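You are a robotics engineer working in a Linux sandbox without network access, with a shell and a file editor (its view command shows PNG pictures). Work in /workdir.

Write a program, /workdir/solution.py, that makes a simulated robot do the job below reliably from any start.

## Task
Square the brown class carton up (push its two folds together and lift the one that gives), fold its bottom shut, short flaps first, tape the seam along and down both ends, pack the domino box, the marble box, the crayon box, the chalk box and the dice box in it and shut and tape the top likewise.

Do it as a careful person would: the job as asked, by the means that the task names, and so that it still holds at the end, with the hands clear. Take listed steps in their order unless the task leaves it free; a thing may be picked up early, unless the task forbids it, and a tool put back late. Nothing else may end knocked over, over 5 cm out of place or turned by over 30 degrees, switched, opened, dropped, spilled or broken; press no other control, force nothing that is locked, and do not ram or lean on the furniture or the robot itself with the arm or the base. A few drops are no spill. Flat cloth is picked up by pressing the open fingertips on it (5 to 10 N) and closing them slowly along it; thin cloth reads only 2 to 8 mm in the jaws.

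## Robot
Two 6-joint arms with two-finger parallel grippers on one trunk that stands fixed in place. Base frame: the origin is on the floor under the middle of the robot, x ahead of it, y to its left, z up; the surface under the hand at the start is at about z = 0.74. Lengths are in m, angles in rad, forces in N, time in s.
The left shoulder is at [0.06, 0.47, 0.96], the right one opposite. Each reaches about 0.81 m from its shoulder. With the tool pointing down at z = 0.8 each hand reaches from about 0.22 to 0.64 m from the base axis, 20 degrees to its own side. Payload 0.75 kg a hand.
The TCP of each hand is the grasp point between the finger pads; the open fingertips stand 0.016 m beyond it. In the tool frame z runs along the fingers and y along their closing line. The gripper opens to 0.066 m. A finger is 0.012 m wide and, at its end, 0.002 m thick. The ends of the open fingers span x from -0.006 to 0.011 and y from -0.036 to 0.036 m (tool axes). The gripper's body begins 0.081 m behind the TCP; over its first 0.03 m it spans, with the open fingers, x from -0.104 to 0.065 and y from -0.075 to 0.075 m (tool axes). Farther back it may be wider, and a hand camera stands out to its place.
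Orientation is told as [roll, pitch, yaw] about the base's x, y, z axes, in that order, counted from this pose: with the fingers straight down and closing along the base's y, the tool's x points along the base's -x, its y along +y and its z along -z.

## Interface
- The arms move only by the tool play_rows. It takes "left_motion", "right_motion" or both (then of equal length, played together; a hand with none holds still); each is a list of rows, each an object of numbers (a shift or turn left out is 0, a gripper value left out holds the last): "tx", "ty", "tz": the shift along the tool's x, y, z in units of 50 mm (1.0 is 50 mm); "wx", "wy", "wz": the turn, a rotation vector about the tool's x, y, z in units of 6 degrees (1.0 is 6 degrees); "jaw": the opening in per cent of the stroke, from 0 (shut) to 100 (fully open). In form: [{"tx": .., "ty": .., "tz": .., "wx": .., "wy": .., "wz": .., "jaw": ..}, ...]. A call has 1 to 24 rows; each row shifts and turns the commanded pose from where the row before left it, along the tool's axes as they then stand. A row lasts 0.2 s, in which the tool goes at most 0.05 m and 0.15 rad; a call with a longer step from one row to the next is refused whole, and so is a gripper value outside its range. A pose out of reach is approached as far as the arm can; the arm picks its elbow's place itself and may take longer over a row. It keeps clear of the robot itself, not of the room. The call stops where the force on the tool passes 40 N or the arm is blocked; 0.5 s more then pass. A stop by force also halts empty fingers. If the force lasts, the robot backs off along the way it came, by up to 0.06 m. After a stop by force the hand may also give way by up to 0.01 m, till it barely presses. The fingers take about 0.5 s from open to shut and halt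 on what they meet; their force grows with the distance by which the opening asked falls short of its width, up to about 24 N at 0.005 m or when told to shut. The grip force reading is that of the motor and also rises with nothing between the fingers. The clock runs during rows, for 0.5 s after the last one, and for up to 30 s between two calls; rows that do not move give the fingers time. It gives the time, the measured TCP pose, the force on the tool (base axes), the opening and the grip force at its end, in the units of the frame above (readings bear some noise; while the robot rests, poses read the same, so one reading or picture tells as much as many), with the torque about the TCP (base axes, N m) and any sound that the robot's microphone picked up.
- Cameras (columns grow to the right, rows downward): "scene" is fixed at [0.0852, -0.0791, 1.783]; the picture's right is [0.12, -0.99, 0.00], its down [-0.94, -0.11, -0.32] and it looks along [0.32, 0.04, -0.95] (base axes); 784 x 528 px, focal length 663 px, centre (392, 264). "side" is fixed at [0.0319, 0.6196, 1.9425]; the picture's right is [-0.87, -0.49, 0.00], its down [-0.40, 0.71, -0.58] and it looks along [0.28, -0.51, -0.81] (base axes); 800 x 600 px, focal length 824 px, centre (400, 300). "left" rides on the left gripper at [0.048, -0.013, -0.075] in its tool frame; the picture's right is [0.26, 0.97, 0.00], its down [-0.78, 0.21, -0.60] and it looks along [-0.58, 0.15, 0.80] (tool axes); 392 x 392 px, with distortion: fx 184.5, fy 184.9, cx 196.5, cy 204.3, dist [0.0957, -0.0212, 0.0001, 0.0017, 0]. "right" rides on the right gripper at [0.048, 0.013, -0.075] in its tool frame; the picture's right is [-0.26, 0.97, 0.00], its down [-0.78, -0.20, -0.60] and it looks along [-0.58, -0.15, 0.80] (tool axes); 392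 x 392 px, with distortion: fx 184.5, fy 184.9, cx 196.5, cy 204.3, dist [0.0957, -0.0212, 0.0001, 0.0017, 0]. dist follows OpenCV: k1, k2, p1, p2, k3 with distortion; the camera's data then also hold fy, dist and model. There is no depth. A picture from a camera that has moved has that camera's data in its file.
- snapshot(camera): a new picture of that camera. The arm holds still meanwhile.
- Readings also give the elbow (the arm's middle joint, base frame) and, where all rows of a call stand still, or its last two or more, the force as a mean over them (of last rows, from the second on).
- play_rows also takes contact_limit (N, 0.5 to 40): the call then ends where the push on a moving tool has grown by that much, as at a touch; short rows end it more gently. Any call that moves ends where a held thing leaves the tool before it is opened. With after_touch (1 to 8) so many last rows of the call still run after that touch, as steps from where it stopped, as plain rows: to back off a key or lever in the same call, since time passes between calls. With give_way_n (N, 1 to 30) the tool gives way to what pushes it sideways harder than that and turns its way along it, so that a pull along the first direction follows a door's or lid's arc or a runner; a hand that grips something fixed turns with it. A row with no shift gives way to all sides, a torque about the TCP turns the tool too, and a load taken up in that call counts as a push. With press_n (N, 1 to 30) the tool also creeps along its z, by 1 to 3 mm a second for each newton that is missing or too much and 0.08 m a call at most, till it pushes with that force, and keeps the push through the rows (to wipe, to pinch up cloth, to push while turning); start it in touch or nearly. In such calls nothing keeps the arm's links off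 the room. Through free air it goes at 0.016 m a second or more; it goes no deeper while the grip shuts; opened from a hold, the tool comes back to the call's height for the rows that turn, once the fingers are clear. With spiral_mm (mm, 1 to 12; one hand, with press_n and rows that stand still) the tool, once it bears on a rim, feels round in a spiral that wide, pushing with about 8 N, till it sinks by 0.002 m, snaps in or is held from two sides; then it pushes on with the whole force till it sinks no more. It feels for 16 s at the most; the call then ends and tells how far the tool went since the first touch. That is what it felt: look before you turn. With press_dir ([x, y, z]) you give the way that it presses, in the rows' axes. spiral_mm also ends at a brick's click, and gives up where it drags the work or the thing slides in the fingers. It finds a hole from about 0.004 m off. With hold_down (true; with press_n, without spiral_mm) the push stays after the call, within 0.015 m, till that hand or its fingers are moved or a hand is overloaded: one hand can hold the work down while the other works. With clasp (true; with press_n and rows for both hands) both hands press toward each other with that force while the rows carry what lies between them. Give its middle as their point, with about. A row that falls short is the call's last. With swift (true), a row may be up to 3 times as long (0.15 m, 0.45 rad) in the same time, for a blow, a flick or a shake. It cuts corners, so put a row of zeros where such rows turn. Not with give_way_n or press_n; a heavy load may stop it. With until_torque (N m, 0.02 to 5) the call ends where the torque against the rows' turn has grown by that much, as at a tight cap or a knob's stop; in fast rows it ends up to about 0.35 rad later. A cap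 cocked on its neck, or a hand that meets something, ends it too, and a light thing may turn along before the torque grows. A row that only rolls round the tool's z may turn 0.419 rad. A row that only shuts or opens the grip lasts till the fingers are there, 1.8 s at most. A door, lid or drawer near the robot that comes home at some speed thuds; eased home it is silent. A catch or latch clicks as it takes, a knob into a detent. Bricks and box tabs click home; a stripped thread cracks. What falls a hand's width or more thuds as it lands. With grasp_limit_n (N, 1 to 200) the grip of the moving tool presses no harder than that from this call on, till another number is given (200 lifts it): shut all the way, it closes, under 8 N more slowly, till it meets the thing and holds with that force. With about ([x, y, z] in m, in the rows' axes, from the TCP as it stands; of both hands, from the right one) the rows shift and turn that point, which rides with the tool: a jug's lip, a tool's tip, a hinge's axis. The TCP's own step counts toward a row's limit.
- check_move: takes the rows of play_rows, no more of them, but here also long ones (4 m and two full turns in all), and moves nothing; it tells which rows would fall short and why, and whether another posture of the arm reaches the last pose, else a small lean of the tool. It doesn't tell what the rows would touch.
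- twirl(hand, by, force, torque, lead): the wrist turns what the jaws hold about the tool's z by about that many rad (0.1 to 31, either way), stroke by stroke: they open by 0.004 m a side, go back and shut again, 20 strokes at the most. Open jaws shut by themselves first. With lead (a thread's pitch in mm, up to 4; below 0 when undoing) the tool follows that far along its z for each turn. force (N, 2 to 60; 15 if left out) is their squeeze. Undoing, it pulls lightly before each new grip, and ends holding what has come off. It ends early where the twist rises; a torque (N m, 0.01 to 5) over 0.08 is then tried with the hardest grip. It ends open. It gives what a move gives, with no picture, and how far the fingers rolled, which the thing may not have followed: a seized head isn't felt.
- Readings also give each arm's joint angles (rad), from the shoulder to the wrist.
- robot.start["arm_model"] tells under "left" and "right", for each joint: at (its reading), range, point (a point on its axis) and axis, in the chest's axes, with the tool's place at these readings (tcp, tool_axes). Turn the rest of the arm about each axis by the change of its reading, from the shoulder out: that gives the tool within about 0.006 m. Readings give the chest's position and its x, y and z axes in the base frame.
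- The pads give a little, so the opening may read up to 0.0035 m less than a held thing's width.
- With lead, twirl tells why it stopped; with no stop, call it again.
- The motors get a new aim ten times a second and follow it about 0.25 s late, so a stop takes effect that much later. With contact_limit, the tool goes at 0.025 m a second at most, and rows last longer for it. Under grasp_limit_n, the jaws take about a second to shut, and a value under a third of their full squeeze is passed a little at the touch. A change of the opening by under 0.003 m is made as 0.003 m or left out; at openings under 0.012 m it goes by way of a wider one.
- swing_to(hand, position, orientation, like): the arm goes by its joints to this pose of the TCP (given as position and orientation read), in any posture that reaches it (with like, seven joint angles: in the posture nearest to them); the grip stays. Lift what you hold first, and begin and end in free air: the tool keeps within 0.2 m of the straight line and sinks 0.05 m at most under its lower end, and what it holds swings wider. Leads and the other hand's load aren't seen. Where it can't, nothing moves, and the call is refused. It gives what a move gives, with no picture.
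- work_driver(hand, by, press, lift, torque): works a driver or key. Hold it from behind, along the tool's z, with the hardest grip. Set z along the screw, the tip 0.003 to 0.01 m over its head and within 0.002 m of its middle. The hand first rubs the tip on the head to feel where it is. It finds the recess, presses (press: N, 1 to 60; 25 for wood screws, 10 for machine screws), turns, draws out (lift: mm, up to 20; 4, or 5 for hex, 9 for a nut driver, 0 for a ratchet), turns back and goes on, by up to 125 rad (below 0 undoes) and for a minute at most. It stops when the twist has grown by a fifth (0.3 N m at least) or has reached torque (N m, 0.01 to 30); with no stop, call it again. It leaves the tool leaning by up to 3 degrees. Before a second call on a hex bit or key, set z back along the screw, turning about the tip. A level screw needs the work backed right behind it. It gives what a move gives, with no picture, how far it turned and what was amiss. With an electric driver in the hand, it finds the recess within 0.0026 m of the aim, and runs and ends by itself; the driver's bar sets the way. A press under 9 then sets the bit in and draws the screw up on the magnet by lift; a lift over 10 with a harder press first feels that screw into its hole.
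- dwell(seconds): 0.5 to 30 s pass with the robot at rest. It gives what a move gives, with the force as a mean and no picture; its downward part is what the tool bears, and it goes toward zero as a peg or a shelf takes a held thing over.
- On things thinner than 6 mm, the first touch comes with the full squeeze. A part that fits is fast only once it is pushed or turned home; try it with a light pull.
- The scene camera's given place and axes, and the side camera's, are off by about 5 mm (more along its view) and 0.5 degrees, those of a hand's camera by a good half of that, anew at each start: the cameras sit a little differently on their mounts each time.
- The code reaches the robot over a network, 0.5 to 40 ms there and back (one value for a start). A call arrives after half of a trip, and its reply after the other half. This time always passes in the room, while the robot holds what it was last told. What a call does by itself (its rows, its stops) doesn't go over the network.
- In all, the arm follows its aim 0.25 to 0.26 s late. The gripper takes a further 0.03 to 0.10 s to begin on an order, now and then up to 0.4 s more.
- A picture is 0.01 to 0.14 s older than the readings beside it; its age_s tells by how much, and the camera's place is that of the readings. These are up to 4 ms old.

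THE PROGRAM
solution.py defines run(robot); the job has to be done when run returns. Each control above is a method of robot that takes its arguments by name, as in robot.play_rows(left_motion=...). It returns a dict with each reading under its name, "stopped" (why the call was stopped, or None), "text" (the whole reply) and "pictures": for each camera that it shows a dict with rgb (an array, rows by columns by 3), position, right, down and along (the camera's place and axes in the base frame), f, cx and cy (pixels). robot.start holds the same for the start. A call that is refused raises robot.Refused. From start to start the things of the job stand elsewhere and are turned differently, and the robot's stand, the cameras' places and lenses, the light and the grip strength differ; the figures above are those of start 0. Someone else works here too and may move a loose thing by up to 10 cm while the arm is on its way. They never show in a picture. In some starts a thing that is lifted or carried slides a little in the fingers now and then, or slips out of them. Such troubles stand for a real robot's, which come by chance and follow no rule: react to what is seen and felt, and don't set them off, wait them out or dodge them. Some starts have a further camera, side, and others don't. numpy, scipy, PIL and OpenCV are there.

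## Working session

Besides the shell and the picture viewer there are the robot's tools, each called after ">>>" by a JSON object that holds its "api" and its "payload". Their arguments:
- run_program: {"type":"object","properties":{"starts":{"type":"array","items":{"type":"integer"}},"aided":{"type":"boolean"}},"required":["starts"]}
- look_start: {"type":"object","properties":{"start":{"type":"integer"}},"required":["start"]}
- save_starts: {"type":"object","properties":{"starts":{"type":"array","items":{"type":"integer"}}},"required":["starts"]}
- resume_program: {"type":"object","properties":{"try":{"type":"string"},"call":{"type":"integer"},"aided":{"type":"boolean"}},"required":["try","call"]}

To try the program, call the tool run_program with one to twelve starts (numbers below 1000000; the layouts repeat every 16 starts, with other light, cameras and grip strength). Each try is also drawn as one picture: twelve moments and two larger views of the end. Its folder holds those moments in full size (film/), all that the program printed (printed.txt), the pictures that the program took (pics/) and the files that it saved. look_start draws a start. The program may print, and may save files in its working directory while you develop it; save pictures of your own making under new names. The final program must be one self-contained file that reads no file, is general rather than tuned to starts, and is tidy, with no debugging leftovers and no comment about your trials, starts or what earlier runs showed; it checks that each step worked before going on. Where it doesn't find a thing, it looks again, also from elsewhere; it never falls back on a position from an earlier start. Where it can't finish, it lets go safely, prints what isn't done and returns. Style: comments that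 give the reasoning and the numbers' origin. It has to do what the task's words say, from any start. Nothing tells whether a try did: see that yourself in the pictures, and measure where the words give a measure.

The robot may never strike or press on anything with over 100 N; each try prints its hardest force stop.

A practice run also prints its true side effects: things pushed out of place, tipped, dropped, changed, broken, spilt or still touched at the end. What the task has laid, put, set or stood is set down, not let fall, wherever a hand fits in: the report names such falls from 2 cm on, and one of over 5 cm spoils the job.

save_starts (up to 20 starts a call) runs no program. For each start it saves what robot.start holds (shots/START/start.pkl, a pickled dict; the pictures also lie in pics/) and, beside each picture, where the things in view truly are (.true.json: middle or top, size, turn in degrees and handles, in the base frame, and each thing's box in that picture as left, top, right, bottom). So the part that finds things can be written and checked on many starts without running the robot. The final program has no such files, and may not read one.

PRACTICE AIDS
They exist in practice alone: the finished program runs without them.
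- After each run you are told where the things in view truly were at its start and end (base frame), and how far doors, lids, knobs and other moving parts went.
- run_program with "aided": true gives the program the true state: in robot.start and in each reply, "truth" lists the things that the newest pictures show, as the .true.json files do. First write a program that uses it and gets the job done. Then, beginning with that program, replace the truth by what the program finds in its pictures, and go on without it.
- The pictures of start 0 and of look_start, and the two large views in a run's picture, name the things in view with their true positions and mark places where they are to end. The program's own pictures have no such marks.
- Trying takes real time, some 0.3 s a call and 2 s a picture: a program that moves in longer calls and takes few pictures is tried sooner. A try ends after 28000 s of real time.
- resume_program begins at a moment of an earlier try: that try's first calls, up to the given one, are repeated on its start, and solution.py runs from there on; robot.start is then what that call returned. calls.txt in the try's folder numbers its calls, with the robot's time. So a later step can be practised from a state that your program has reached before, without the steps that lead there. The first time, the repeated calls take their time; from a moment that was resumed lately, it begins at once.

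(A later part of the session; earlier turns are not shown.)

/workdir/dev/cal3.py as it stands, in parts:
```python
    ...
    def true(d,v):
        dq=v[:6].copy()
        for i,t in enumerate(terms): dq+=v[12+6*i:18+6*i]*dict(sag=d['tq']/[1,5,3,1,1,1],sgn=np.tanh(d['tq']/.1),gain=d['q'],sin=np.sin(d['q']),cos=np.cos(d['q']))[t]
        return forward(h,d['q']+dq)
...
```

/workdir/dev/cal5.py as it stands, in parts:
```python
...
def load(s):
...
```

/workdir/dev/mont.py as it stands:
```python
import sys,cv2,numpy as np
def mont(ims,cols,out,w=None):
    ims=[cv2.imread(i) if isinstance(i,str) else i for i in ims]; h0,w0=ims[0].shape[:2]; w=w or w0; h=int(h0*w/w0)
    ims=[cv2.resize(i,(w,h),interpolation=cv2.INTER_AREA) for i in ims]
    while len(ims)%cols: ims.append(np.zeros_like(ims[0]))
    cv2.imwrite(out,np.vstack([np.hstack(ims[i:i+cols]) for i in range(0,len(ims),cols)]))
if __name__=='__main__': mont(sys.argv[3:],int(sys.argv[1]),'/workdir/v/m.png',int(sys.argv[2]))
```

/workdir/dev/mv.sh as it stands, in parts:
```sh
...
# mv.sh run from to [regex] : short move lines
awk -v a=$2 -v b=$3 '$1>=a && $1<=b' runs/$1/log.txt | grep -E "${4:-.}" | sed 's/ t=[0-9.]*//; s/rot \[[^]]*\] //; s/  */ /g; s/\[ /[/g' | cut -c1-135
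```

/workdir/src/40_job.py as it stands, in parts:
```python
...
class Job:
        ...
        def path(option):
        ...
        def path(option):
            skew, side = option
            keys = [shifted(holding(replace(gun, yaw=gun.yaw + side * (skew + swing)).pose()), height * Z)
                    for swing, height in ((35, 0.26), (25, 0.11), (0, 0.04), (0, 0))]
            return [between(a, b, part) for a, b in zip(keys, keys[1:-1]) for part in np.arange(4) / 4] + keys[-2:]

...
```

View /workdir/v/m.png

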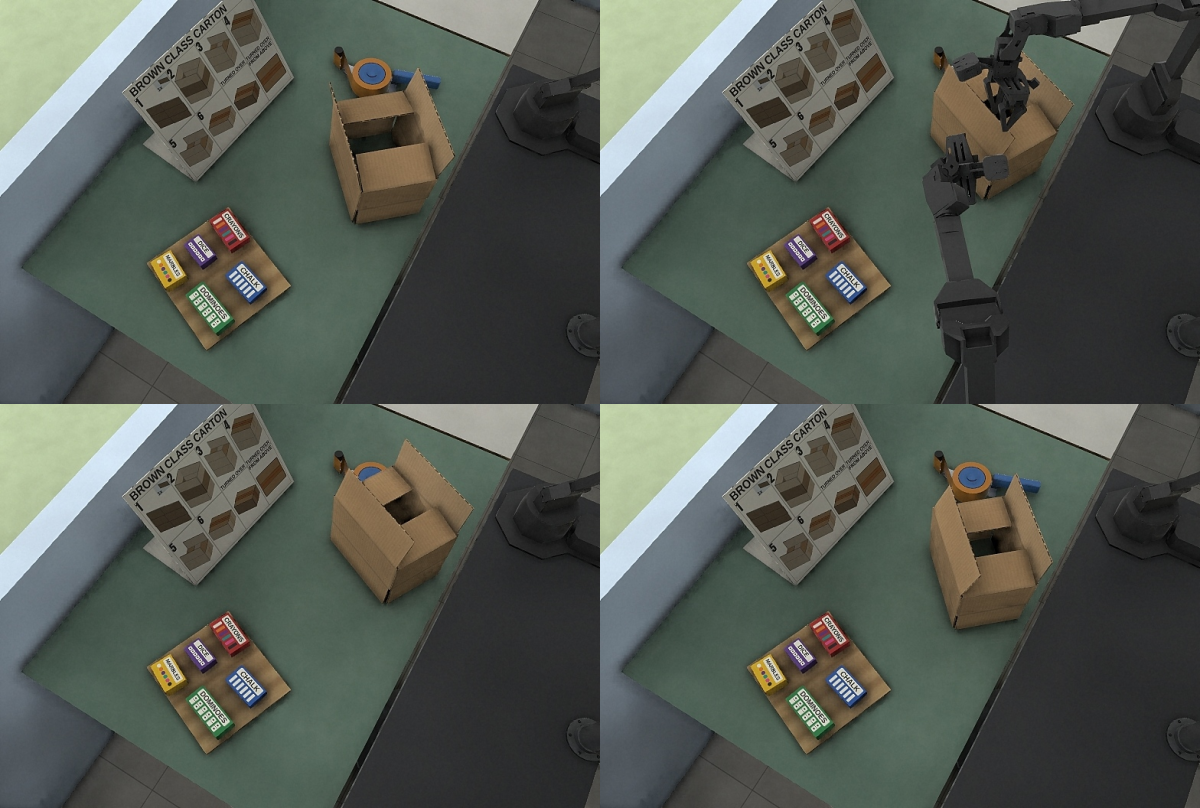

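```bash
cd /workdir; for r in 105_start11 105_start15 100_start8; do echo "-- $r"; grep -n -B7 -A3 "thud" runs/$r/log.txt | sed 's/ t=[0-9.]*//; s/rot \[[^]]*\] //; s/  */ /g; s/\[ /[/g' | cut -c1-190 | head -26; done; grep -l thud runs/0[89]*/log.txt runs/1*/log.txt | tr '\n' ' '
```

```text
-- 105_start11
598-416 ~ r at [0.438 -0.532 1.017] miss [-2 -3 2] bias [0 0 0] F [1 1 1] w 0.0595 q [0.2 -0.1 2. -0.9 1.1 -1.5]
599-417 ~ r at [0.455 -0.517 0.818] miss [-6 -4 -2] bias [0 0 0] F [0 0 1] w 0.0595 q [0.1 0.3 2.4 -2.1 0.5 -0.5]
600-418 ~ r at [0.452 -0.515 0.797] miss [0 -2 2] bias [-4 -3 -1] F [1 -1 1] w 0.0595 q [0. 0.4 2.4 -2.5 0.5 -0.3]
601-419 gun [0.417 -0.503 -24. ] 0.857
602-420 ~ r at [0.448 -0.516 0.756] miss [4 -3 3] bias [-4 -3 -1] F [-10 2 11] w 0.0593 q [0. 0.5 2.4 -2.6 0.6 -0.2]
603-421 ~ r at [0.451 -0.517 0.757] miss [1 -2 2] bias [-1 -5 1] F [-2 0 2] w 0.0595 q [0. 0.5 2.4 -2.6 0.6 -0.2]
604-422 ~ r at [0.451 -0.519 0.757] miss [1 0 2] bias [-1 -5 1] F [-2 0 1] w 0.0218 q [0. 0.5 2.4 -2.6 0.6 -0.2]
605:423 !! heard: thud
606-423 !! stopped in row 18 (right hand): the held thing left the tool; the commanded pose is now the measured one
607-423 ~ r at [0.435 -0.54 1.006] miss [2 4 13] bias [0 0 0] F [0 0 0] w 0.0000 q [0.2 -0.1 2.1 -0.9 1. -1.5]
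608-423 SNAG tape the other half of the bottom stopped in row 18 (right hand): the held thing left the tool; the commanded pose is now the measured one take_gun:1803 < tape_half:1828
-- 105_start15
745-526 ~ r at [0.371 -0.507 1.019] miss [2 4 0] bias [0 0 0] F [0 0 1] w 0.0589 q [0.3 -0.4 2.3 -0.9 1. -1.6]
746-527 ~ r at [0.384 -0.49 0.818] miss [-2 3 -2] bias [0 0 0] F [0 0 0] w 0.0589 q [0.1 0.2 2.7 -2.6 0.6 -0.2]
747-528 ~ r at [0.384 -0.484 0.799] miss [0 1 0] bias [-1 3 -1] F [1 1 1] w 0.0589 q [0.1 0.3 2.7 -2.8 0.6 -0.1]
748-529 gun [0.35 -0.478 -10.125] 0.927
749-530 ~ r at [0.382 -0.485 0.757] miss [5 1 2] bias [-1 3 -1] F [0 0 1] w 0.0589 q [0.1 0.5 2.7 -2.9 0.8 0. ]
750-531 ~ r at [0.386 -0.486 0.757] miss [1 1 2] bias [3 3 0] F [-1 -1 0] w 0.0589 q [0.1 0.5 2.7 -2.9 0.8 0. ]
751-532 ~ r at [0.388 -0.485 0.757] miss [0 1 2] bias [3 3 0] F [-2 0 0] w 0.0218 q [0.1 0.5 2.7 -2.9 0.8 0. ]
752:533 !! heard: thud
753-533 !! stopped in row 17 (right hand): the held thing left the tool; the commanded pose is now the measured one
754-533 ~ r at [0.377 -0.506 0.985] miss [0 2 34] bias [0 0 0] F [-1 0 0] w 0.0000 q [0.3 -0.3 2.4 -0.9 0.9 -1.6]
755-533 SNAG shut the bottom and tape one half of it stopped in row 17 (right hand): the held thing left the tool; the commanded pose is now the measured one take_gun:1803 < tape_half:1828
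-- 100_start8
1250-816 ~ r at [0.282 0.116 0.793] miss [0 -1 2] bias [-5 0 -6] F [0 2 0] w 0.0654 q [1.2 1. 0.8 0.1 1. 2.7]
1251-817 ~ r at [0.281 0.113 0.788] miss [2 2 7] bias [-5 -1 -4] F [2 4 0] w 0.0654 q [1.2 1. 0.8 0.1 1. 2.7]
1252-818 ~ r at [0.285 0.122 0.769] miss [-2 2 -5] bias [-5 -1 -4] F [-2 -5 1] w 0.0654 q [1.2 1.1 0.8 0.1 1. 2.7]
1253-819 ~ r at [0.281 0.125 0.766] miss [2 -2 -1] bias [-7 1 -8] F [-3 -4 0] w 0.0654 q [1.2 1.1 0.7 0.1 1. 2.7]
1254-819 at box [0.002 -0.002 -0.001] [-2.6 -4.1 0.5]
1255-820 ~ r at [0.281 0.126 0.765] miss [1 -2 -1] bias [-7 1 -8] F [-2 -3 1] w 0.0542 q [1.2 1.1 0.7 0.1 1. 2.7]
1256-821 ~ r at [0.271 0.103 0.893] miss [4 2 21] bias [-7 1 -8] F [0 1 -2] w 0.0542 q [1.2 0.9 0.8 0.1 1.3 2.7]
1257:822 !! heard: thud
1258-822 !! stopped in row 4 (right hand): the held thing left the tool; the commanded pose is now the measured one
1259-822 ~ r at [0.264 0.087 0.987] miss [4 -1 12] bias [0 0 0] F [-2 -4 -1] w 0.0000 q [1.2 0.8 0.7 0.1 1.5 2.8]
1260-822 SNAG pack the crayon box stopped in row 4 (right hand): the held thing left the tool; the commanded pose is now the measured one stow:2023 < pack:2053
runs/096_start5/log.txt runs/098_start0/log.txt runs/099_start0/log.txt runs/100_start8/log.txt runs/101_start8/log.txt runs/105_start11/log.txt runs/105_start15/log.txt 
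```

```bash
cd /workdir; sed -n '/^class Eyes/,$p' src/32_eyes.py
```

```text
class Eyes:
    """Finds the things of the job by laying their outlines over the pictures. What is grey, as the arms are, counts
    neither for nor against a thing, so that it may be partly hidden."""

    def __init__(self, arms, things):
        self.arms, self.things = arms, things
        self.fixed, self.mounts, self.gains = None, {}, {}       # the scene camera's pose, the hand cameras', and their balance
        self.latest = None, None

    def view(self, camera='scene'):
        if camera == 'scene' and self.latest[0] is self.arms.reply:
            return self.latest[1]       # nothing has been done since
        picture = self.arms.call('snapshot', camera=camera)['pictures'][camera]
        pose = np.array(picture['position']), frame(np.array(picture['along']), np.array(picture['right']))
        if camera in HANDS:
            position, axes = self.arms.read_pose(camera)
            mount = self.mounts.setdefault(camera, ((pose[0] - position) @ axes, axes.T @ pose[1]))
            pose = compose(self.arms.pose(camera), mount)
        view = View(picture, self.fixed if self.fixed and camera == 'scene' else pose, self.gains.get(camera))
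        self.gains[camera], self.latest = view.gains, (self.arms.reply if camera == 'scene' else None, view)
        return view

    def tour(self, hand, postures):
        """Views from these postures, the nearest first, with the joints as they were."""
        postures, shots = list(postures), []
        while postures:
            postures.sort(key=lambda q: np.abs(q - self.arms.joints(hand)).max())
            self.arms.travel({hand: forward(hand, postures.pop(0))}, {hand: 100})
            shots.append((self.view(hand), self.arms.joints(hand)))
        self.arms.travel({hand: PARKED[hand]})
        return shots

    def search(self, what, find, hand, near, above=0.88):
        """find(views) gives a thing or None. The scene camera is asked first, and then the hand looks from two sides."""
        views = [self.view()]
        found = find(views)
        if found is None and hand:
            found = find(views + [view for view, _ in self.tour(hand, viewpoints(hand, near, 3, above))])
        if found is None:
            raise Snag(f'{what} is not to be seen')
        return found

    def calibrate(self):
        """The joints' readings are off by up to 7 degrees, which puts the tape gun's roller 3 cm from where it is read.
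        The offsets do not change, and eight views of the flat carton from each hand give them to about 0.3 degrees."""
        for _ in range(3):
            blank = self.blank()
            shots = {hand: self.tour(hand, viewpoints(hand, blank.at(WIDTH / 2), 8)) for hand in HANDS}
            if np.linalg.norm(self.blank().footprint() - blank.footprint(), axis=1).max() > 0.008:
                continue        # it has been moved meanwhile
            blank, fixed, offsets, mounts, miss = calibrate(blank, self.view(), shots, self.mounts)
            note('calibrated', blank, miss, *[np.degrees(offsets[hand]) for hand in HANDS], *[mounts[hand][0] * 1000 for hand in HANDS])
            if miss < 1:
                self.fixed, self.mounts, self.latest = fixed, mounts, (None, None)
                for hand in HANDS:
                    self.arms.offsets[hand] += offsets[hand]
                return
        raise Snag('the cameras and the arms do not agree')

    def blank(self):
        def find(views):
            starts = itertools.product(np.arange(0.28, 0.58, 0.05), np.arange(-0.4, 0.05, 0.05), range(-130, -49, 16))
            values, share = match([(view, view.colour('card') - view.colour('table')) for view in views],
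                                  lambda v: Blank(level(v), v[2]).shape(), starts, (0.02, 0.02, 6))
            note('blank', values, share)
            return Blank(level(values), values[2]) if share > 0.8 else None

        return self.search('the flat carton', find, 'right', np.array([0.42, -0.25, TABLE]))

    def card(self, view):
        """The evidence for the carton. The board and the reel are brown too, and count for nothing, as do the boxes."""
        brown = [solid for name in ('board', 'reel') if name in self.things for solid in self.things[name].shape()]
        card, boxes = view.colour('card'), cv2.dilate(cv2.erode(view.colour(*BOXES), np.ones((2, 2))), np.ones((21, 21)))
        other = 0.5 * (1 - card) * (1 - boxes) * (view.value > 0.42)
        return card * (1 - view.mask(brown) if brown else 1) - np.maximum(view.colour('table'), other)

    def fits(self, views, thing, share):
        misfit = min(view.misfit(self.card(view), thing.shape()) for view in views)
        note('fit', thing, share, misfit)
        return thing if share > 0.45 and misfit < 0.1 else None

    def tube_in(self, views, guess):
        def tube(values):
            return Blank(level(values), values[2], max(values[3], 1))

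        starts = [(*guess.middle[:2] + (x, y), guess.yaw + yaw, corner) for x in SEARCH for y in SEARCH for yaw in (-20, 0, 20) for corner in (5, 45)]
        values, share = match([(view, self.card(view)) for view in views], lambda v: tube(v).shape(), starts, (0.015, 0.015, 6, 8))
        return self.fits(views, tube(values), share)

    def tube(self, guess):
        return self.search('the opened carton', lambda views: self.tube_in(views, guess), 'right', guess.at(0.05), 0.96)

    def carton_in(self, views, guess):
        """First the walls are placed, then each flap is tried at all angles. Its free edge shows even in front of card."""
        def carton(values):
            return Carton(level(values), values[2], guess.rim, values[3], dict(zip(guess.flaps, values[4:])))

        def bonus(values):
            """In pixels; a flap that is 20 degrees from where it is expected costs about two rows of them."""
            tried = carton(values)
            return sum(4 * view.trace(tried.edge(wall, FLAP)) for view in views for wall in tried.flaps) - 12 * np.abs(values[4:] - flaps).sum()

        sights, flaps = [(view, self.card(view)) for view in views], np.array(list(guess.flaps.values()), float)
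        starts = [(*guess.middle[:2] + (x, y), guess.yaw + yaw, guess.corner) for x in SEARCH for y in SEARCH for yaw in range(-75, 76, 25)]
        values, _ = match(sights, lambda v: carton([*v, *flaps]).shape(), starts, (0.015, 0.015, 6, 8))
        values, picks, folded = np.append(values, flaps), np.eye(8)[4:], guess.flaps['far'] > 20
        # Folded flaps lie within the outline, where they are hard to see. They are known by touch instead.
        for _ in range(0 if folded else 2):
            starts = [values + pick * (angle - values @ pick) for pick in picks for angle in range(-40, 111, 10)]
            values, share = match(sights, lambda v: carton(v).shape(), [values] + starts, (0.004, 0.004, 2, 3, 6, 6, 6, 6), bonus)
        if folded or guess.rim == RIM_ON_BOTTOM:
            # Long flaps that are down, above or below, keep the corners square, and with less left open the fit is closer.
            rest = [90, *values[4:]]
            place, share = match(sights, lambda v: carton([*v, *rest]).shape(), [values[:3]], (0.004, 0.004, 2))
            values = [*place, *rest]
        return self.fits(views, carton(values), share)

    def carton(self, guess):
        hand = 'right' if self.arms.aim['right'] is PARKED['right'] else None
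        return self.search('the carton', lambda views: self.carton_in(views, guess), hand, guess.at(0), guess.rim + FLAP + 0.04)

    @staticmethod
    def gun_in(views, near=None):
        """Its handle and hub are blue as the chalk box is, but it is on the right."""
        height = TABLE + GUN_THICK / 2

        def gun(values):
            return Gun(level(values) + Z * height, values[2])

        spots = [spot for view in views for spot in view.blobs('chalk', height) if 0.15 < spot[0] < 0.8 and -0.95 < spot[1] < -0.3]
        starts = [(*(spot - back * way(yaw))[:2], yaw) for spot in spots for yaw in range(-75, 76, 15) for back in (0, 0.13)]
        values, share = match([(view, view.colour('chalk') - view.colour('table', 'card')) for view in views],
                              lambda v: gun(v).shape(), starts + ([(*near.handle[:2], near.yaw)] if near else []), (0.01, 0.01, 6))
        note('gun', values, share)
        return gun(values) if share > 0.7 else None

    def gun(self):
        return self.search('the tape gun', self.gun_in, 'right', np.array([0.45, -0.56, TABLE]))

    @staticmethod
    def box_in(views, name, floor, where, near=None):
        """The box whose foot is at the height floor(place), at a place that where(place) allows. Its label is white."""
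        size = BOXES[name]

        def box(values):
            return Block(level(values) + Z * (floor(level(values)) + size[2]), values[2], *size)

        spots = [spot for view in views for spot in view.blobs(name, near.top[2] if near else TABLE + size[2]) if where(spot)]
        starts = [(*spot[:2], yaw) for spot in spots for yaw in range(0, 180, 20)] + ([(*near.top[:2], near.yaw)] if near else [])
        sights = [(view, view.colour(name) + 0.4 * view.white() - 0.6 * view.colour('card', 'table')) for view in views]
        values, share = match(sights, lambda v: box(v).shape(), starts, (0.008, 0.008, 8))
        note('box', name, values, share)
        return box(values) if share > 0.1 else None

    @staticmethod
    def board_in(views, boxes, blank):
        """The board is brown as the carton is, and the boxes stand on it."""
        def board(values):
            return Block(level(values) + Z * (TABLE + BOARD[2]), values[2], *BOARD)

        sights = [(view, (view.colour('card') + view.mask([box.shape()[0] for box in boxes])).clip(0, 1) * (1 - view.mask(blank.shape()))
                   - view.colour('table')) for view in views]
        middle = np.mean([box.top for box in boxes], axis=0)
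        values, share = match(sights, lambda v: board(v).shape(), [(*middle[:2], yaw) for yaw in range(0, 180, 15)], (0.015, 0.015, 6))
        note('board', values, share)
        return board(values) if share > 0.6 else None

    def goods(self, blank):
        def find(views):
            found = {name: self.box_in(views, name, lambda place: TABLE + BOARD[2], lambda place: 0.2 < place[0] < 0.8 and -0.2 < place[1] < 0.7)
                     for name in BOXES}
            found['board'] = all(found.values()) and self.board_in(views, list(found.values()), blank)
            return found if all(found.values()) else None

        return self.search('one of the boxes', find, 'left', np.array([0.48, 0.2, TABLE]))
```

```bash
cd /workdir; for r in 096_start5 098_start0 099_start0 101_start8; do echo "-- $r"; grep -B2 -A3 "thud" runs/$r/log.txt | sed 's/ t=[0-9.]*//; s/rot \[[^]]*\] //; s/  */ /g; s/\[ /[/g' | cut -c1-150 | head -6; done; ls runs/105_start15/shots | grep jpg | tail -12 | tr '\n' ' '; ls runs/105_start11/shots | grep jpg | tail -12 | tr '\n' ' '; sed -n 1,75p src/32_eyes.py
```

```text
-- 096_start5
98 ~ l at [0.401 -0.038 0.802] miss [0 -4 13] bias [0 0 0] F [2 -2 -4] w 0.0116 q [0.9 0.8 1.5 0.9 0.4 0.3]
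99 ~ l at [0.403 -0.036 1.035] miss [-2 -2 15] bias [0 0 0] F [0 0 -2] w 0.0119 q [0.9 0.5 1.1 0.4 0.9 1. ]
100 !! heard: thud
100 ~ r at [0.479 -0.381 0.921] miss [1 -4 0] bias [0 0 0] F [-2 0 -1] w 0.0661 q [0.1 0.3 1.6 0.3 1.2 -1.8]
101 ~ r at [0.479 -0.381 0.921] miss [1 -4 0] bias [0 0 0] F [-2 0 0] w 0.0661 q [0.1 0.3 1.6 0.3 1.2 -1.8]
102 ~ r at [0.48 -0.384 0.968] miss [1 -5 12] bias [0 0 0] F [0 1 -2] w 0.0661 q [0.1 0.3 1.5 0.3 1.4 -1.8]
-- 098_start0
863 ~ r at [0.282 0.132 0.764] miss [3 2 2] bias [0 0 0] F [-1 -2 0] w 0.0659 q [1.2 1.1 0.7 0.1 1.1 2.7]
864 ~ r at [0.282 0.117 0.8 ] miss [2 2 14] bias [0 0 0] F [3 6 -1] w 0.0659 q [1.2 1. 0.8 0.1 1.1 2.7]
865 !! heard: thud
865 ~ r at [0.274 0.1 0.956] miss [3 0 17] bias [0 0 0] F [0 0 -1] w 0.0659 q [1.2 0.8 0.6 0.1 1.4 2.7]
866 ~ r at [0.272 0.101 0.958] miss [2 0 -1] bias [0 0 0] F [0 0 0] w 0.0659 q [1.2 0.8 0.6 0.1 1.4 2.7]
867 ~ r at [0.271 0.101 0.958] miss [3 -1 -1] bias [0 0 0] F [0 0 1] w 0.0659 q [1.2 0.8 0.6 0.1 1.5 2.7]
-- 099_start0
1160 !! heard: rip
1160 ~ r at [0.345 -0.114 1.047] miss [1 -8 -14] bias [0 0 0] F [-1 2 7] w 0.0219 q [1.1 -0.1 2. -0.8 0.6 0.4]
1160 top -0.016 [-0.016 0.014 0.008] ['snap', 'thud', 'rip', 'rip'] False [-0.8 2.3 7.4]
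1161 ~ r at [0.352 -0.118 1.047] miss [1 -9 -14] bias [0 0 0] F [-1 2 8] w 0.0219 q [1. -0.1 2. -0.7 0.6 0.4]
1161 top -0.007 [-0.007 0.015 0.008] [] False [-0.9 2.4 8.4]
1162 !! heard: rip
-- 101_start8
1071 !! heard: rip
1071 ~ r at [0.374 -0.124 1.051] miss [1 -5 -8] bias [0 0 0] F [-1 2 10] w 0.0218 q [1. -0.1 1.9 -0.8 0.6 0.5]
1071 top -0.015 [-0.015 0.012 0.012] ['snap', 'thud', 'rip', 'rip'] False [-1.3 2.3 9.9]
1072 ~ r at [0.381 -0.13 1.051] miss [1 -5 -7] bias [0 0 0] F [0 3 8] w 0.0218 q [1. -0.1 1.9 -0.7 0.6 0.5]
1072 top -0.005 [-0.005 0.011 0.011] [] False [0. 3.1 8.4]
1073 !! heard: rip
0495_scene.jpg 0514_scene.jpg 0525_right.jpg 0529_right.jpg 0534_scene.jpg 0545_scene.jpg 0560_right.jpg 0561_scene.jpg 0563_right.jpg 0566_right.jpg 0569_right.jpg 0572_scene.jpg 0483_scene.jpg 0485_right.jpg 0488_right.jpg 0491_right.jpg 0494_scene.jpg 0501_scene.jpg 0515_right.jpg 0516_scene.jpg 0518_right.jpg 0521_right.jpg 0524_right.jpg 0527_scene.jpg 

# ---------------------------------------------------------------- seeing
# Hue, its tolerance, and the least and most saturation, once a camera's cast is taken out by the table's colour.
COLOURS = {'table': (147, 45, 0.1, 0.42), 'card': (35, 18, 0.25, 0.75), 'domino': (138, 22, 0.42, 1), 'marble': (48, 9, 0.62, 1),
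           'crayon': (0, 14, 0.5, 1), 'chalk': (218, 14, 0.38, 1), 'dice': (266, 18, 0.33, 1)}
TABLE_RGB = np.float32([0.81, 1, 0.895])


def moved(pose, change):
    """A pose after a shift and a turn (a rotation vector), both in its own axes."""
    return pose[0] + pose[1] @ change[:3], pose[1] @ Rotation.from_rotvec(change[3:]).as_matrix()


def compose(pose, local):
    return pose[0] + pose[1] @ local[0], pose[1] @ local[1]


def climb(score, start, steps, halvings=5):
    """Step each value either way for as long as that pays, then halve the steps."""
    best, most = np.array(start, float), score(start)
    for scale in 0.5 ** np.arange(halvings):
        before = -np.inf
        while most > before:
            before, origin = most, best
            for move in [*np.diag(steps) * scale, *np.diag(steps) * -scale, None]:
                tried = best + (best - origin if move is None else move)      # at last, on along a ridge
                if (found := score(tried)) > most:
                    best, most = tried, found
    return best, most


class View:
    """A picture without its lens's distortion, and the pose of its camera (right, down, along).
    A shape is a list of convex solids, each given by its corners."""

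    def __init__(self, picture, pose, gains=None):
        self.pose, self.size = pose, picture['rgb'].shape[1::-1]
        self.lens = np.array([[picture['f'], 0, picture['cx'] - 0.5], [0, picture.get('fy', picture['f']), picture['cy'] - 0.5], [0, 0, 1]])
        rgb = cv2.undistort(np.float32(picture['rgb']) / 255, self.lens, np.float64(picture.get('dist', [0] * 5)))
        self.gains = self.balance(rgb) if gains is None else gains
        self.rgb = cv2.GaussianBlur(rgb, (0, 0), 0.7) * self.gains
        self.hue, self.saturation, self.value = cv2.split(cv2.cvtColor(self.rgb, cv2.COLOR_RGB2HSV))

    def balance(self, rgb):
        """The gains for red, green and blue that give the table its usual colour."""
        window, mask, _ = self.stencil([cuboid(np.array([0.42, -0.15, TABLE]), 0, (0.4, 0.9, 0))])
        seen = rgb[window][mask > 0]
        table = np.median(seen[(seen[:, 1] > 1.06 * seen[:, 0]) & (seen[:, 1] > 0.9 * seen[:, 2]) & (seen[:, 1] > 0.2)], axis=0)
        return TABLE_RGB * table[1] / table

    def colour(self, *names):
        found = np.zeros(self.hue.shape, bool)
        for hue, within, least, most in map(COLOURS.get, names):
            found |= (np.abs(near_angle(self.hue - hue, 0)) < within) & (self.saturation > least) & (self.saturation <= most)
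        return np.float32(found & (self.value > 0.08))

    def white(self):
        return np.float32((self.saturation < 0.2) & (self.value > 0.5)) * (1 - self.colour('table'))

    def pixels(self, points, pose=None):
        position, axes = pose or self.pose
        seen = (points - position) @ axes @ self.lens.T
        return seen[..., :2] / np.maximum(seen[..., 2:], 0.01)

    def point(self, pixel, z):
        ray = self.pose[1] @ np.linalg.solve(self.lens, (*pixel, 1))
        return self.pose[0] + ray * (z - self.pose[0][2]) / ray[2]

    def stencil(self, shape):
        """The shape's outline, filled in: the part of the picture that holds it, its mask there, and its whole area."""
        solids = [np.clip(self.pixels(solid), -300, 1100) for solid in shape]
        low, high = np.int32(np.vstack(solids).min(axis=0)) - 1, np.int32(np.vstack(solids).max(axis=0)) + 2
        mask = np.zeros((high - low)[::-1], np.uint8)
        for solid in solids:
```

```bash
cd /workdir; python3 - <<'E'
import cv2,numpy as np,sys
sys.path.insert(0,'dev')
from mont import mont
a=cv2.imread('runs/105_start15/shots/0514_scene.jpg'); b=cv2.imread('runs/105_start15/shots/0545_scene.jpg'); c=cv2.imread('runs/105_start11/shots/0483_scene.jpg')
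print(a.shape)
def crop(i): return cv2.resize(i[20:250,420:700],None,fx=1.6,fy=1.6,interpolation=cv2.INTER_CUBIC)
ims=[crop(a),crop(b),crop(c)]+[cv2.resize(cv2.imread(f'runs/105_start15/shots/{n}_right.jpg'),(448,368)) for n in ('0525','0563','0566')]
mont(ims,3,'v/m.png')
E
sed -n 75,135p src/32_eyes.py; cat runs/105_start15/pics/../printed.txt | tail -5; grep -i -A12 "gun" shots/11/pics/*scene.true.json | head -40 | tr -d ' \n'
```

```text
(528, 784, 3)
        for solid in solids:
            cv2.fillConvexPoly(mask, cv2.convexHull(np.int32(16 * (solid - low))), 1, shift=4)
        (left, top), (right, bottom) = np.clip([low, high], 0, self.size)
        return np.s_[top:bottom, left:right], mask[top - low[1]:, left - low[0]:][:bottom - top, :right - left], cv2.countNonZero(mask)

    def mask(self, shape):
        whole, (window, mask, _) = np.zeros(self.hue.shape, np.float32), self.stencil(shape)
        whole[window] = mask
        return whole

    def cover(self, evidence, shape):
        """The sum of the evidence within the shape's outline, and the area of that."""
        window, mask, area = self.stencil(shape)
        return float((evidence[window] * mask).sum()), area

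    @cached_property
    def edges(self):
        """Where the brightness changes, from 0 to 1."""
        shade = np.log(self.value + 0.05)
        return cv2.GaussianBlur(np.hypot(*np.gradient(shade)).clip(0, 0.1) / 0.1, (0, 0), 1.2)

    def trace(self, line):
        """How many pixels of edge there are along a line."""
        pixels = np.float32(np.linspace(*self.pixels(line), 30))[None]
        return cv2.remap(self.edges, pixels, None, cv2.INTER_LINEAR).mean() * np.linalg.norm(pixels[0, 0] - pixels[0, -1])

    def misfit(self, evidence, shape):
        """What speaks against the shape within its outline and for it just outside, as a share of its area."""
        inside = self.mask(shape)
        around = cv2.dilate(inside, np.ones((31, 31))) - inside
        return ((evidence < 0) * inside + (evidence > 0) * around).sum() / max(inside.sum(), 1)

    def taped(self, carton, face, places):
        """Whether tape shows at these places along a face's seam. Its saturation is 0.25 above that of the card beside it."""
        def saturation(sides):
            points = np.array([[carton.at(*face.place(along, side, -ROLLER_RADIUS)) for side in sides] for along in places])
            return np.median(cv2.remap(self.saturation, np.float32(self.pixels(points)), None, cv2.INTER_LINEAR), axis=1)
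        note('taped', saturation(np.linspace(-0.012, 0.012, 7)), saturation((-0.05, -0.04, 0.04, 0.05)))
        return saturation(np.linspace(-0.012, 0.012, 7)) > np.median(saturation((-0.05, -0.04, 0.04, 0.05))) + 0.1

    def blobs(self, colour, z):
        """Where the larger patches of a colour are, if they are at this height."""
        _, _, stats, middles = cv2.connectedComponentsWithStats(np.uint8(cv2.dilate(self.colour(colour), np.ones((3, 3)))))
        return [self.point(middle, z) for middle, area in zip(middles[1:], stats[1:, cv2.CC_STAT_AREA]) if area > 60]

    def rim(self, shape):
        """Pixels at which card borders on the table, of those patches of card that lie mostly in the shape."""
        count, labels = cv2.connectedComponents(cv2.morphologyEx(np.uint8(self.colour('card')), cv2.MORPH_OPEN, np.ones((3, 3))))
        inside = np.bincount(labels.ravel(), self.mask(shape).ravel()) / np.bincount(labels.ravel())
        card = np.uint8((inside > 0.4)[labels] & (labels > 0))
        table = cv2.dilate(cv2.erode(self.colour('table'), np.ones((3, 3))), np.ones((9, 9)))
        return np.argwhere((card - cv2.erode(card, np.ones((3, 3)))) * table)[:, ::-1]

    def beyond(self, pixels, shape, pose):
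        """How far these pixels lie outside the shape's outline, seen from this pose."""
        distances = []
        for solid in shape:
            corners = self.pixels(solid, pose)
            corners = corners[cv2.convexHull(np.float32(corners), returnPoints=False)[:, 0]]
            sides = np.roll(corners, -1, axis=0) - corners
            normals = sides[:, ::-1] * (1, -1) / np.linalg.norm(sides, axis=1)[:, None]
Trying to shut the bottom and tape one half of it: stopped in row 6 (left hand): the force on the tool passed its limit at 40 N (the readings are from after the stop) (hand on the other arm); the commanded pose is now the measured one.
Trying to shut the bottom and tape one half of it: stopped in row 1 (right hand): the force on the tool passed its limit at 40 N (the readings are from after the stop); the commanded pose is now the measured one.
Trying to shut the bottom and tape one half of it: stopped in row 17 (right hand): the held thing left the tool; the commanded pose is now the measured one.
Trying to shut the bottom and tape one half of it: the tape gun is not to be seen.
failed 4 Snag('the tape gun is not to be seen')
```

View /workdir/v/m.png

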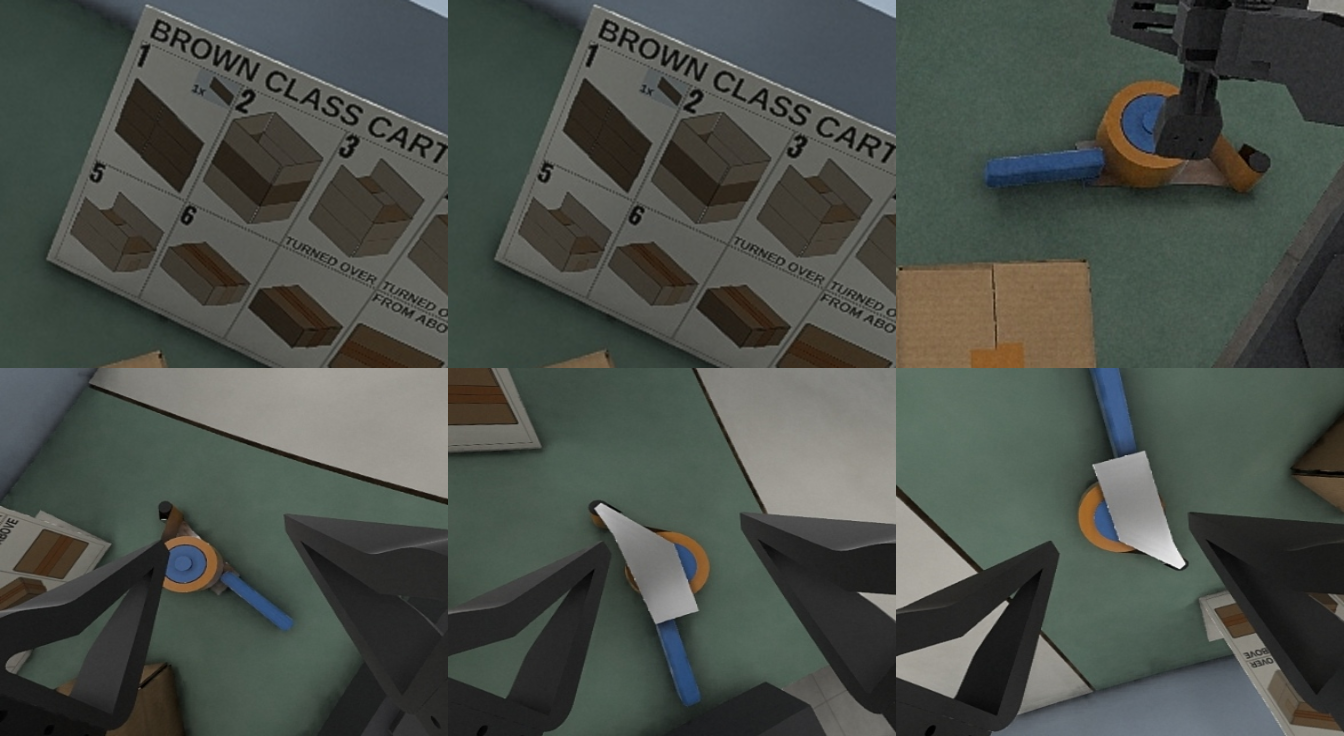

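```bash
cd /workdir; f() { sed 's/ t=[0-9.]*//; s/rot \[[^]]*\] //; s/  */ /g; s/\[ /[/g' | cut -c1-${1:-200}; }; grep -E " gun \[" runs/105_start14/log.txt | head -4; grep -B4 -A2 -m1 "robot's body" runs/105_start14/log.txt | f 260; grep "robot's body" runs/105_start14/log.txt | tail -2 | f 260; echo; awk '$1>=478 && $1<=494' runs/105_start15/log.txt | f | head -24; for s in 0 1 2 3 4 5 6 7 8 9 10 11 12 13 14 15; do python3 - <<E
import json,glob
for f in sorted(glob.glob('shots/$s/pics/*.true.json'))+sorted(glob.glob('shots/$s/*.true.json')):
    t=json.load(open(f)); t=t if isinstance(t,list) else t.get('things',t)
    g=[x for x in (t if isinstance(t,list) else t.values()) if 'gun' in json.dumps(x)]
    if g: print($s,json.dumps(g[0])[:230]); break
E
done
```

```text
46 gun [  0.308  -0.535 -12.75 ] 0.891
287 gun [  0.306  -0.542 -12.   ] 0.612
288 gun [  0.304  -0.545 -11.25 ] 0.897
346 gun [  0.307  -0.542 -11.625] 0.636
287 gun [0.306 -0.542 -12. ] 0.612
288 gun [0.304 -0.545 -11.25 ] 0.897
289 ~ r at [0.335 -0.52 1.015] miss [1 -3 4] bias [0 0 0] F [-1 2 -1] w 0.0590 q [-0.7 -0.4 2.4 0.9 1.2 1.5]
290 ~ r at [0.349 -0.537 0.816] miss [-7 -3 1] bias [0 0 0] F [0 -1 2] w 0.0590 q [-0.6 0.2 2.8 2.3 0.7 0.2]
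291 !! right hand out of reach, approached as far as the arm can: row 1 (row 1: the arm would meet the robot's body; short by 0.017 m and 0.105 rad)
291 ~ r at [0.348 -0.54 0.813] miss [-6 -5 -14] bias [0 0 0] F [1 0 2] w 0.0590 q [-0.5 0.2 2.8 2.3 0.7 0.2]
291 SNAG shut the bottom and tape one half of it the right arm fell short of its pose take_gun:1791 < tape_half:1828
410 !! right hand out of reach, approached as far as the arm can: row 10 (row 10: the arm would meet the robot's body; short by 0.008 m and 0.035 rad)
472 !! right hand out of reach, approached as far as the arm can: row 11 (row 11: the arm would meet the robot's body; short by 0.02 m and 0.105 rad)

478 ~ r at [0.602 -0.338 1.022] miss [-4 5 29] bias [0 0 0] F [8 -4 -3] w 0.0230 q [-0.1 0.6 1.1 1. 1.4 -0.7]
478 end -0.018 [0.122 0.008 -0.018] 1 [8.112 3.094 -3.3 ] 0.230
479 !! heard: rip
479 ~ r at [0.601 -0.337 1.018] miss [-3 4 26] bias [0 0 0] F [6 -3 -3] w 0.0230 q [-0.1 0.6 1.1 1. 1.4 -0.7]
479 end -0.022 [0.121 0.008 -0.022] 2 [6.212 1.596 -3.1 ] 0.230
480 ~ r at [0.6 -0.337 1.011] miss [-2 4 28] bias [0 0 0] F [7 -4 -3] w 0.0230 q [-0.1 0.6 1.1 1.1 1.4 -0.7]
480 end -0.030 [0.121 0.009 -0.03 ] 2 [7.908 1.749 -3.2 ] 0.230
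481 ~ r at [0.6 -0.336 1.01 ] miss [-2 3 23] bias [0 0 0] F [5 -3 -3] w 0.0230 q [-0.1 0.6 1.2 1.1 1.4 -0.7]
481 end -0.031 [0.12 0.01 -0.031] 2 [5.363 1.732 -3.3 ] 0.230
482 ~ r at [0.6 -0.336 1.007] miss [-2 3 20] bias [0 0 0] F [5 -3 -3] w 0.0230 q [-0.1 0.6 1.2 1.1 1.4 -0.7]
482 end -0.034 [0.121 0.011 -0.034] 2 [5.293 1.661 -2.8 ] 0.230
483 ~ r at [0.599 -0.335 1.004] miss [-1 2 17] bias [0 0 0] F [5 -3 -2] w 0.0230 q [-0.1 0.6 1.2 1.1 1.4 -0.8]
483 end -0.039 [0.12 0.01 -0.039] 2 [5.223 1.448 -2.3 ] 0.230
484 ~ r at [0.625 -0.348 1.001] miss [5 -17 20] bias [0 0 0] F [-6 0 -4] w 0.0230 q [-0.1 0.8 0.9 1.1 1.5 -0.7]
485 ~ r at [0.598 -0.32 1.064] miss [-1 -14 33] bias [0 0 0] F [5 0 -3] w 0.0218 q [0. 0.5 1.1 0.8 1.3 -0.7]
486 !! heard: snap
486 ~ r at [0.434 -0.155 1.214] miss [2 -15 23] bias [0 0 0] F [2 1 -4] w 0.0218 q [0.8 0. 1.2 -0.3 1.1 -0.1]
487 ~ r at [0.37 -0.496 1.003] miss [1 -16 16] bias [0 0 0] F [2 1 -4] w 0.0218 q [0.3 -0.4 2.3 -0.8 1. -1.7]
488 ~ r at [0.375 -0.481 0.825] miss [4 -18 9] bias [0 0 0] F [0 1 -3] w 0.0218 q [0.2 0.1 2.7 -2.3 0.5 -0.4]
489 ~ r at [0.381 -0.488 0.796] miss [1 -4 3] bias [3 -15 7] F [1 1 -3] w 0.0218 q [0. 0.3 2.7 -2.9 0.7 -0. ]
490 ~ r at [0.38 -0.49 0.797] miss [1 -2 2] bias [4 -18 9] F [2 0 -3] w 0.0218 q [0. 0.3 2.7 -2.9 0.7 -0. ]
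491 ~ r at [0.38 -0.492 0.797] miss [1 0 2] bias [5 -20 11] F [0 -1 -5] w 0.0218 q [0. 0.3 2.7 -2.9 0.7 -0. ]
492 ~ r at [0.381 -0.493 0.759] miss [1 1 -4] bias [5 -20 11] F [-6 1 16] w 0.0218 q [0. 0.5 2.7 -2.9 0.9 0. ]
493 ~ r at [0.383 -0.485 0.759] miss [-2 -8 0] bias [0 0 0] F [-4 -5 22] w 0.0218 q [0.1 0.5 2.7 -2.9 0.9 0.1]
4 {"name": "blue tape gun", "centre": [0.502, -0.491, 0.769], "size": [0.307, 0.125, 0.058], "yaw": 7.0, "tilt": 0, "foot_top_z": [0.74, 0.798], "handles": [[0.412, -0.52, 0.769]]}
```

```bash
cd /workdir; for d in runs/105_* runs/100_start{1,2,6,7,8}; do echo "$d $(grep -E ' gun \[' $d/log.txt | awk '{$1="";$2="";print}' | sed 's/  */ /g; s/\] .*/]/' | sed -n '1p;3p;$p' | tr -d '\n') body:$(grep -c "robot's body" $d/log.txt)"; done; ls shots/14/pics shots/14 | tr '\n' ' '; grep -h -o '"name": "blue tape gun[^}]*' -r shots/*/pics/*.true.json 2>/dev/null | head -3; cat dev/tail.py | sed -n 1,172p | grep -n "def \|class " | tr '\n' ';'; sed -n '/^def run/,$p' dev/tail.py; sed -n '/^def restore/,/^def /p' dev/exp.py; cat dev/build.py
```

```text
runs/105_start0  [ 0.368 -0.594 10.5 ] [ 0.37 -0.592 10.125] [ 0.37 -0.589 10.875] body:0
runs/105_start10  [ 0.383 -0.641 7.875] [ 0.39 -0.636 7.125] [ 0.394 -0.631 11.625] body:0
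runs/105_start11  [ 0.412 -0.501 -24.75 ] [ 0.414 -0.499 -24.75 ] [ 0.415 -0.541 51. ] body:0
runs/105_start12  [ 0.408 -0.566 -12. ] [ 0.408 -0.566 -13.5 ] [ 0.41 -0.563 -7.875] body:0
runs/105_start13  [ 0.437 -0.467 -8.625] [ 0.441 -0.468 -8.625] [ 0.443 -0.467 -7.875] body:0
runs/105_start14  [ 0.308 -0.535 -12.75 ] [ 0.304 -0.545 -11.25 ] [ 0.304 -0.544 -11.25 ] body:5
runs/105_start15  [ 0.344 -0.485 -10.5 ] [ 0.347 -0.484 -10.5 ] [ 0.27 -0.513 -15. ] body:0
runs/105_start3  [ 0.395 -0.489 18.375] [ 0.395 -0.489 18.375] body:0
runs/105_start4  [ 0.419 -0.52 9. ] [ 0.42 -0.519 9. ] [ 0.426 -0.517 11.25 ] body:0
runs/105_start5  [ 0.404 -0.712 15. ] [ 0.403 -0.713 15. ] [ 0.409 -0.71 16.5 ] body:0
runs/105_start9  [ 0.34 -0.62 26.25] [ 0.341 -0.614 25.875] [ 0.344 -0.614 28.875] body:0
runs/100_start1  [ 0.474 -0.6 18. ] [ 0.478 -0.597 17.625] [ 0.476 -0.597 19.125] body:0
runs/100_start2  [ 0.408 -0.548 -24.75 ] [ 0.411 -0.546 -25.125] [ 0.415 -0.541 -25.125] body:0
runs/100_start6  [ 0.443 -0.53 -9.75 ] [ 0.441 -0.528 -9.75 ] [ 0.447 -0.525 -14.25 ] body:0
runs/100_start7  [ 0.402 -0.454 -9. ] [ 0.409 -0.452 -9. ] [ 0.403 -0.451 -9.75 ] body:0
runs/100_start8  [ 0.442 -0.514 -1.125] [ 0.444 -0.511 -1.5 ] [ 0.443 -0.51 -0.375] body:0
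shots/14: pics start.pkl  shots/14/pics: 000_left.json 000_left.png 000_left.true.json 000_right.json 000_right.png 000_right.true.json 000_scene.json 000_scene.png 000_scene.true.json 000_side.json 000_side.png 000_side.true.json "name": "blue tape gun", "centre": [0.481, -0.608, 0.769], "size": [0.307, 0.125, 0.058], "yaw": 7.0, "tilt": 0, "foot_top_z": [0.74, 0.798], "handles": [[0.39, -0.636, 0.769]]
"name": "blue tape gun", "centre": [0.481, -0.608, 0.769], "size": [0.307, 0.125, 0.058], "yaw": 7.0, "tilt": 0, "foot_top_z": [0.74, 0.798], "handles": [[0.39, -0.636, 0.769]], "box": [-11, 75, 116, 209]
"name": "blue tape gun", "centre": [0.481, -0.608, 0.769], "size": [0.307, 0.125, 0.058], "yaw": 7.0, "tilt": 0, "foot_top_z": [0.74, 0.798], "handles": [[0.39, -0.636, 0.769]], "box": [563, 379, 680, 528]
8:def fmt(a):;16:def note(*a): print(COUNT[0], *map(fmt, a), file=LOG);18:def call(self, name, **k):;30:def follow(self, paths, *a, **k):;40:class Truth:;42:    def __init__(s, arms): s.arms = arms; s.all = {}; s.take(arms.reply);43:    def take(s, r):;44:        new = {t['name'].replace('brown class carton ', ''): t for t in r.get('truth') or []}; s.all.update(new); return new;45:    def look(s, cams=('scene', 'side', 'right', 'left'), tag=None):;58:    def walls(T):;87:    def state(s, T, guess=None):;90:            t, i = T.get('brown class carton'), T.get('inside');106:def trail(e): return ' < '.join('%s:%d' % (f.name, f.lineno) for f in traceback.extract_tb(e.__traceback__)[::-1] if f.name not in ('follow', 'play', 'go', 'persist'));107:def check(self, tag):;116:def fits(self, views, thing, share):;126:def run(robot):;128:    def state():;131:    class P(pickle.Pickler):;132:        def persistent_id(s, o): return (type(o).__name__, vars(o)) if type(o).__name__ in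 ('Block', 'Blank', 'Carton', 'Gun', 'Camera') else None;133:    class U(pickle.Unpickler):;134:        def persistent_load(s, p): o = object.__new__(globals()[p[0]]); vars(o).update(p[1]); return o;147:def true_gun(g, guess):;150:    def res(v):;156:def true_roller(taper):;166:def in_hand(j, tag, cam='right'):;def run(robot):
    job = Job(robot); TRUTH[0] = Truth(job.arms); first = 0
    def state():
        return dict(job={k: (type(v).__name__, v) for k, v in vars(job).items() if k not in ('arms', 'eyes')}, arms={k: v for k, v in vars(job.arms).items() if k not in ('robot', 'reply')},
                    eyes={k: v for k, v in vars(job.eyes).items() if k not in ('arms', 'things', 'latest')}, reply={k: v for k, v in job.arms.reply.items() if k != 'pictures'}, count=COUNT[0], all=TRUTH[0].all)
    class P(pickle.Pickler):
        def persistent_id(s, o): return (type(o).__name__, vars(o)) if type(o).__name__ in ('Block', 'Blank', 'Carton', 'Gun', 'Camera') else None
    class U(pickle.Unpickler):
        def persistent_load(s, p): o = object.__new__(globals()[p[0]]); vars(o).update(p[1]); return o
    if RESUME:
        first = RESUME[1]; d = U(open('/workdir/runs/%s/state/%d.pkl' % RESUME, 'rb')).load()
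        vars(job).update({k: v[1] for k, v in d['job'].items()}); vars(job.arms).update(d['arms']); vars(job.eyes).update(d['eyes']); job.eyes.things = job.things; job.arms.reply = d['reply'] if 'left_position' not in robot.start else robot.start; job.arms.aim.update({h: PARKED[h] for h in HANDS if np.allclose(job.arms.aim[h][0], PARKED[h][0])}); COUNT[0] = d['count']; TRUTH[0].all = d['all']
    os.makedirs('state', exist_ok=True)
    for i, step in list(enumerate([(s, eval('lambda: '+s,dict(globals(),j=job))) for s in STEPS.split(';')] if STEPS else job.steps()))[0 if STEPS else first:LAST]:
        P(open('state/%d.pkl' % i, 'wb')).dump(state()); note('#### step', i, step[0], 't=%.0f' % job.arms.reply['time_s']); t0 = time.process_time()
        try: step[1]() if STEPS else job.persist(*step)
        except Exception as e:
            note('FAILED', repr(e), ' < '.join('%s:%d' % (f.name, f.lineno) for f in traceback.extract_tb(e.__traceback__)[::-1])); print('failed', i, repr(e)); return
    P(open('state/%d.pkl' % (i + 1), 'wb')).dump(state()); note('#### end', i + 1)


def true_gun(g, guess):
    "axes of the gun from its centre, handle, yaw and tilt"
    e = np.array(g['centre']) - np.array(g['handles'][0])
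    def res(v):
        A = Rotation.from_rotvec(v).as_matrix() @ guess
        return np.r_[(A @ (0.0934, 0.017, 0) - e) / 0.0005, (np.degrees(np.arccos(A[2, 2])) - g['tilt']) / 0.3, near_angle(bearing(A[:, 0]) - g['yaw'], 0) / 0.3 * 0.3, v / 0.3]
    s = least_squares(res, np.zeros(3)); A = Rotation.from_rotvec(s.x).as_matrix() @ guess
    return np.array(g['handles'][0]) - A @ GUN_HANDLE, A, np.degrees(guess.T @ s.x).round(1), s.cost

def true_roller(taper):
    T = TRUTH[0].look(['side'], tag=None); g = T.get('blue tape gun')
    if not g or not g.get('handles'): T = TRUTH[0].look(['scene']); g = T.get('blue tape gun')
    if not g or not g.get('handles'): return 'unseen'
    c = TRUTH[0].state(T, taper.carton) or taper.carton; A = turn(Z, c.yaw)
    p, R, off, cost = true_gun(g, held(taper.arms.pose('right'))[1]); R = A.T @ R
    return 'true %s tilt %.0f twist/swivel/rock %s axis %s cost %.1f' % ((p - c.at(0)) @ A, np.degrees(np.arctan2(-R[2, 0], R[0, 0])), off, R[:, 2].round(2), cost)



def in_hand(j, tag, cam='right'):
    "the gun's true pose against the one reckoned from the joints, and its roller on the carton"
    T = TRUTH[0].look([cam]); g = T.get('blue tape gun')
    if not g or not g.get('handles'): return note('GUN', tag, 'unseen')
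    a = j.arms; p0, R0 = held(a.pose('right')); p, R, off, cost = true_gun(g, R0); c = j.carton; A = turn(Z, c.yaw)
    note('GUN', tag, 'twist/swivel/pry', off, 'grip', ((p + R @ GUN_GRIP - p0 - R0 @ GUN_GRIP) @ R0 * 1000).round(), 'true', ((p - c.at(0)) @ A * 1000).round(), 'read', ((p0 - c.at(0)) @ A * 1000).round(),
         'axis', (A.T @ R[:, 2]).round(2), 'F', (a.force('right') @ A).round(1), 'w %.1f' % (1000 * a.width('right')), 'ff %.0f' % a.reply['right_finger_force'], a.sounds)
def restore(j, run, call):
    f = open('/workdir/runs/%s/raw.pkl' % run, 'rb')
    while True:
        d = pickle.load(f)
        if d['call'] == call: break
    a = j.arms; a.sent = d['sent']; COUNT[0] = call
    for h in HANDS:
        q = inverse(h, a.sent[h], a.joints(h)); a.aim[h] = forward(h, q + a.offsets[h]); a.bias[h] = np.zeros(3), np.eye(3)
def exp1(j):
# build.py [run step] [-l last] : src/*.py + dev/tail.py -> solution.py ; prints the call to resume from
import sys,glob,re
a=sys.argv[1:]; last=None
if '-l' in a: i=a.index('-l'); last=int(a[i+1]); del a[i:i+2]
res=None; steps=None
if '-s' in a: i=a.index('-s'); steps=a[i+1]; del a[i:i+2]
if a:
    run=sorted(glob.glob('/workdir/runs/'+a[0]+'*'))[-1].split('/')[-1]; res=(run,int(a[1]))
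    for l in open(f'/workdir/runs/{run}/log.txt'):
        if re.match(r'\d+ #### (step|end) %s\b'%a[1],l): print('resume',run,'call',l.split()[0])
s=''.join(open(f).read() for f in sorted(glob.glob('/workdir/src/*.py')))+open('/workdir/dev/tail.py').read()+(open('/workdir/dev/exp.py').read() if steps else '')+f'\nRESUME={res!r}\nLAST={last!r}\nSTEPS={steps!r}\n'
open('/workdir/solution.py','w').write(s); compile(s,'solution.py','exec')
```

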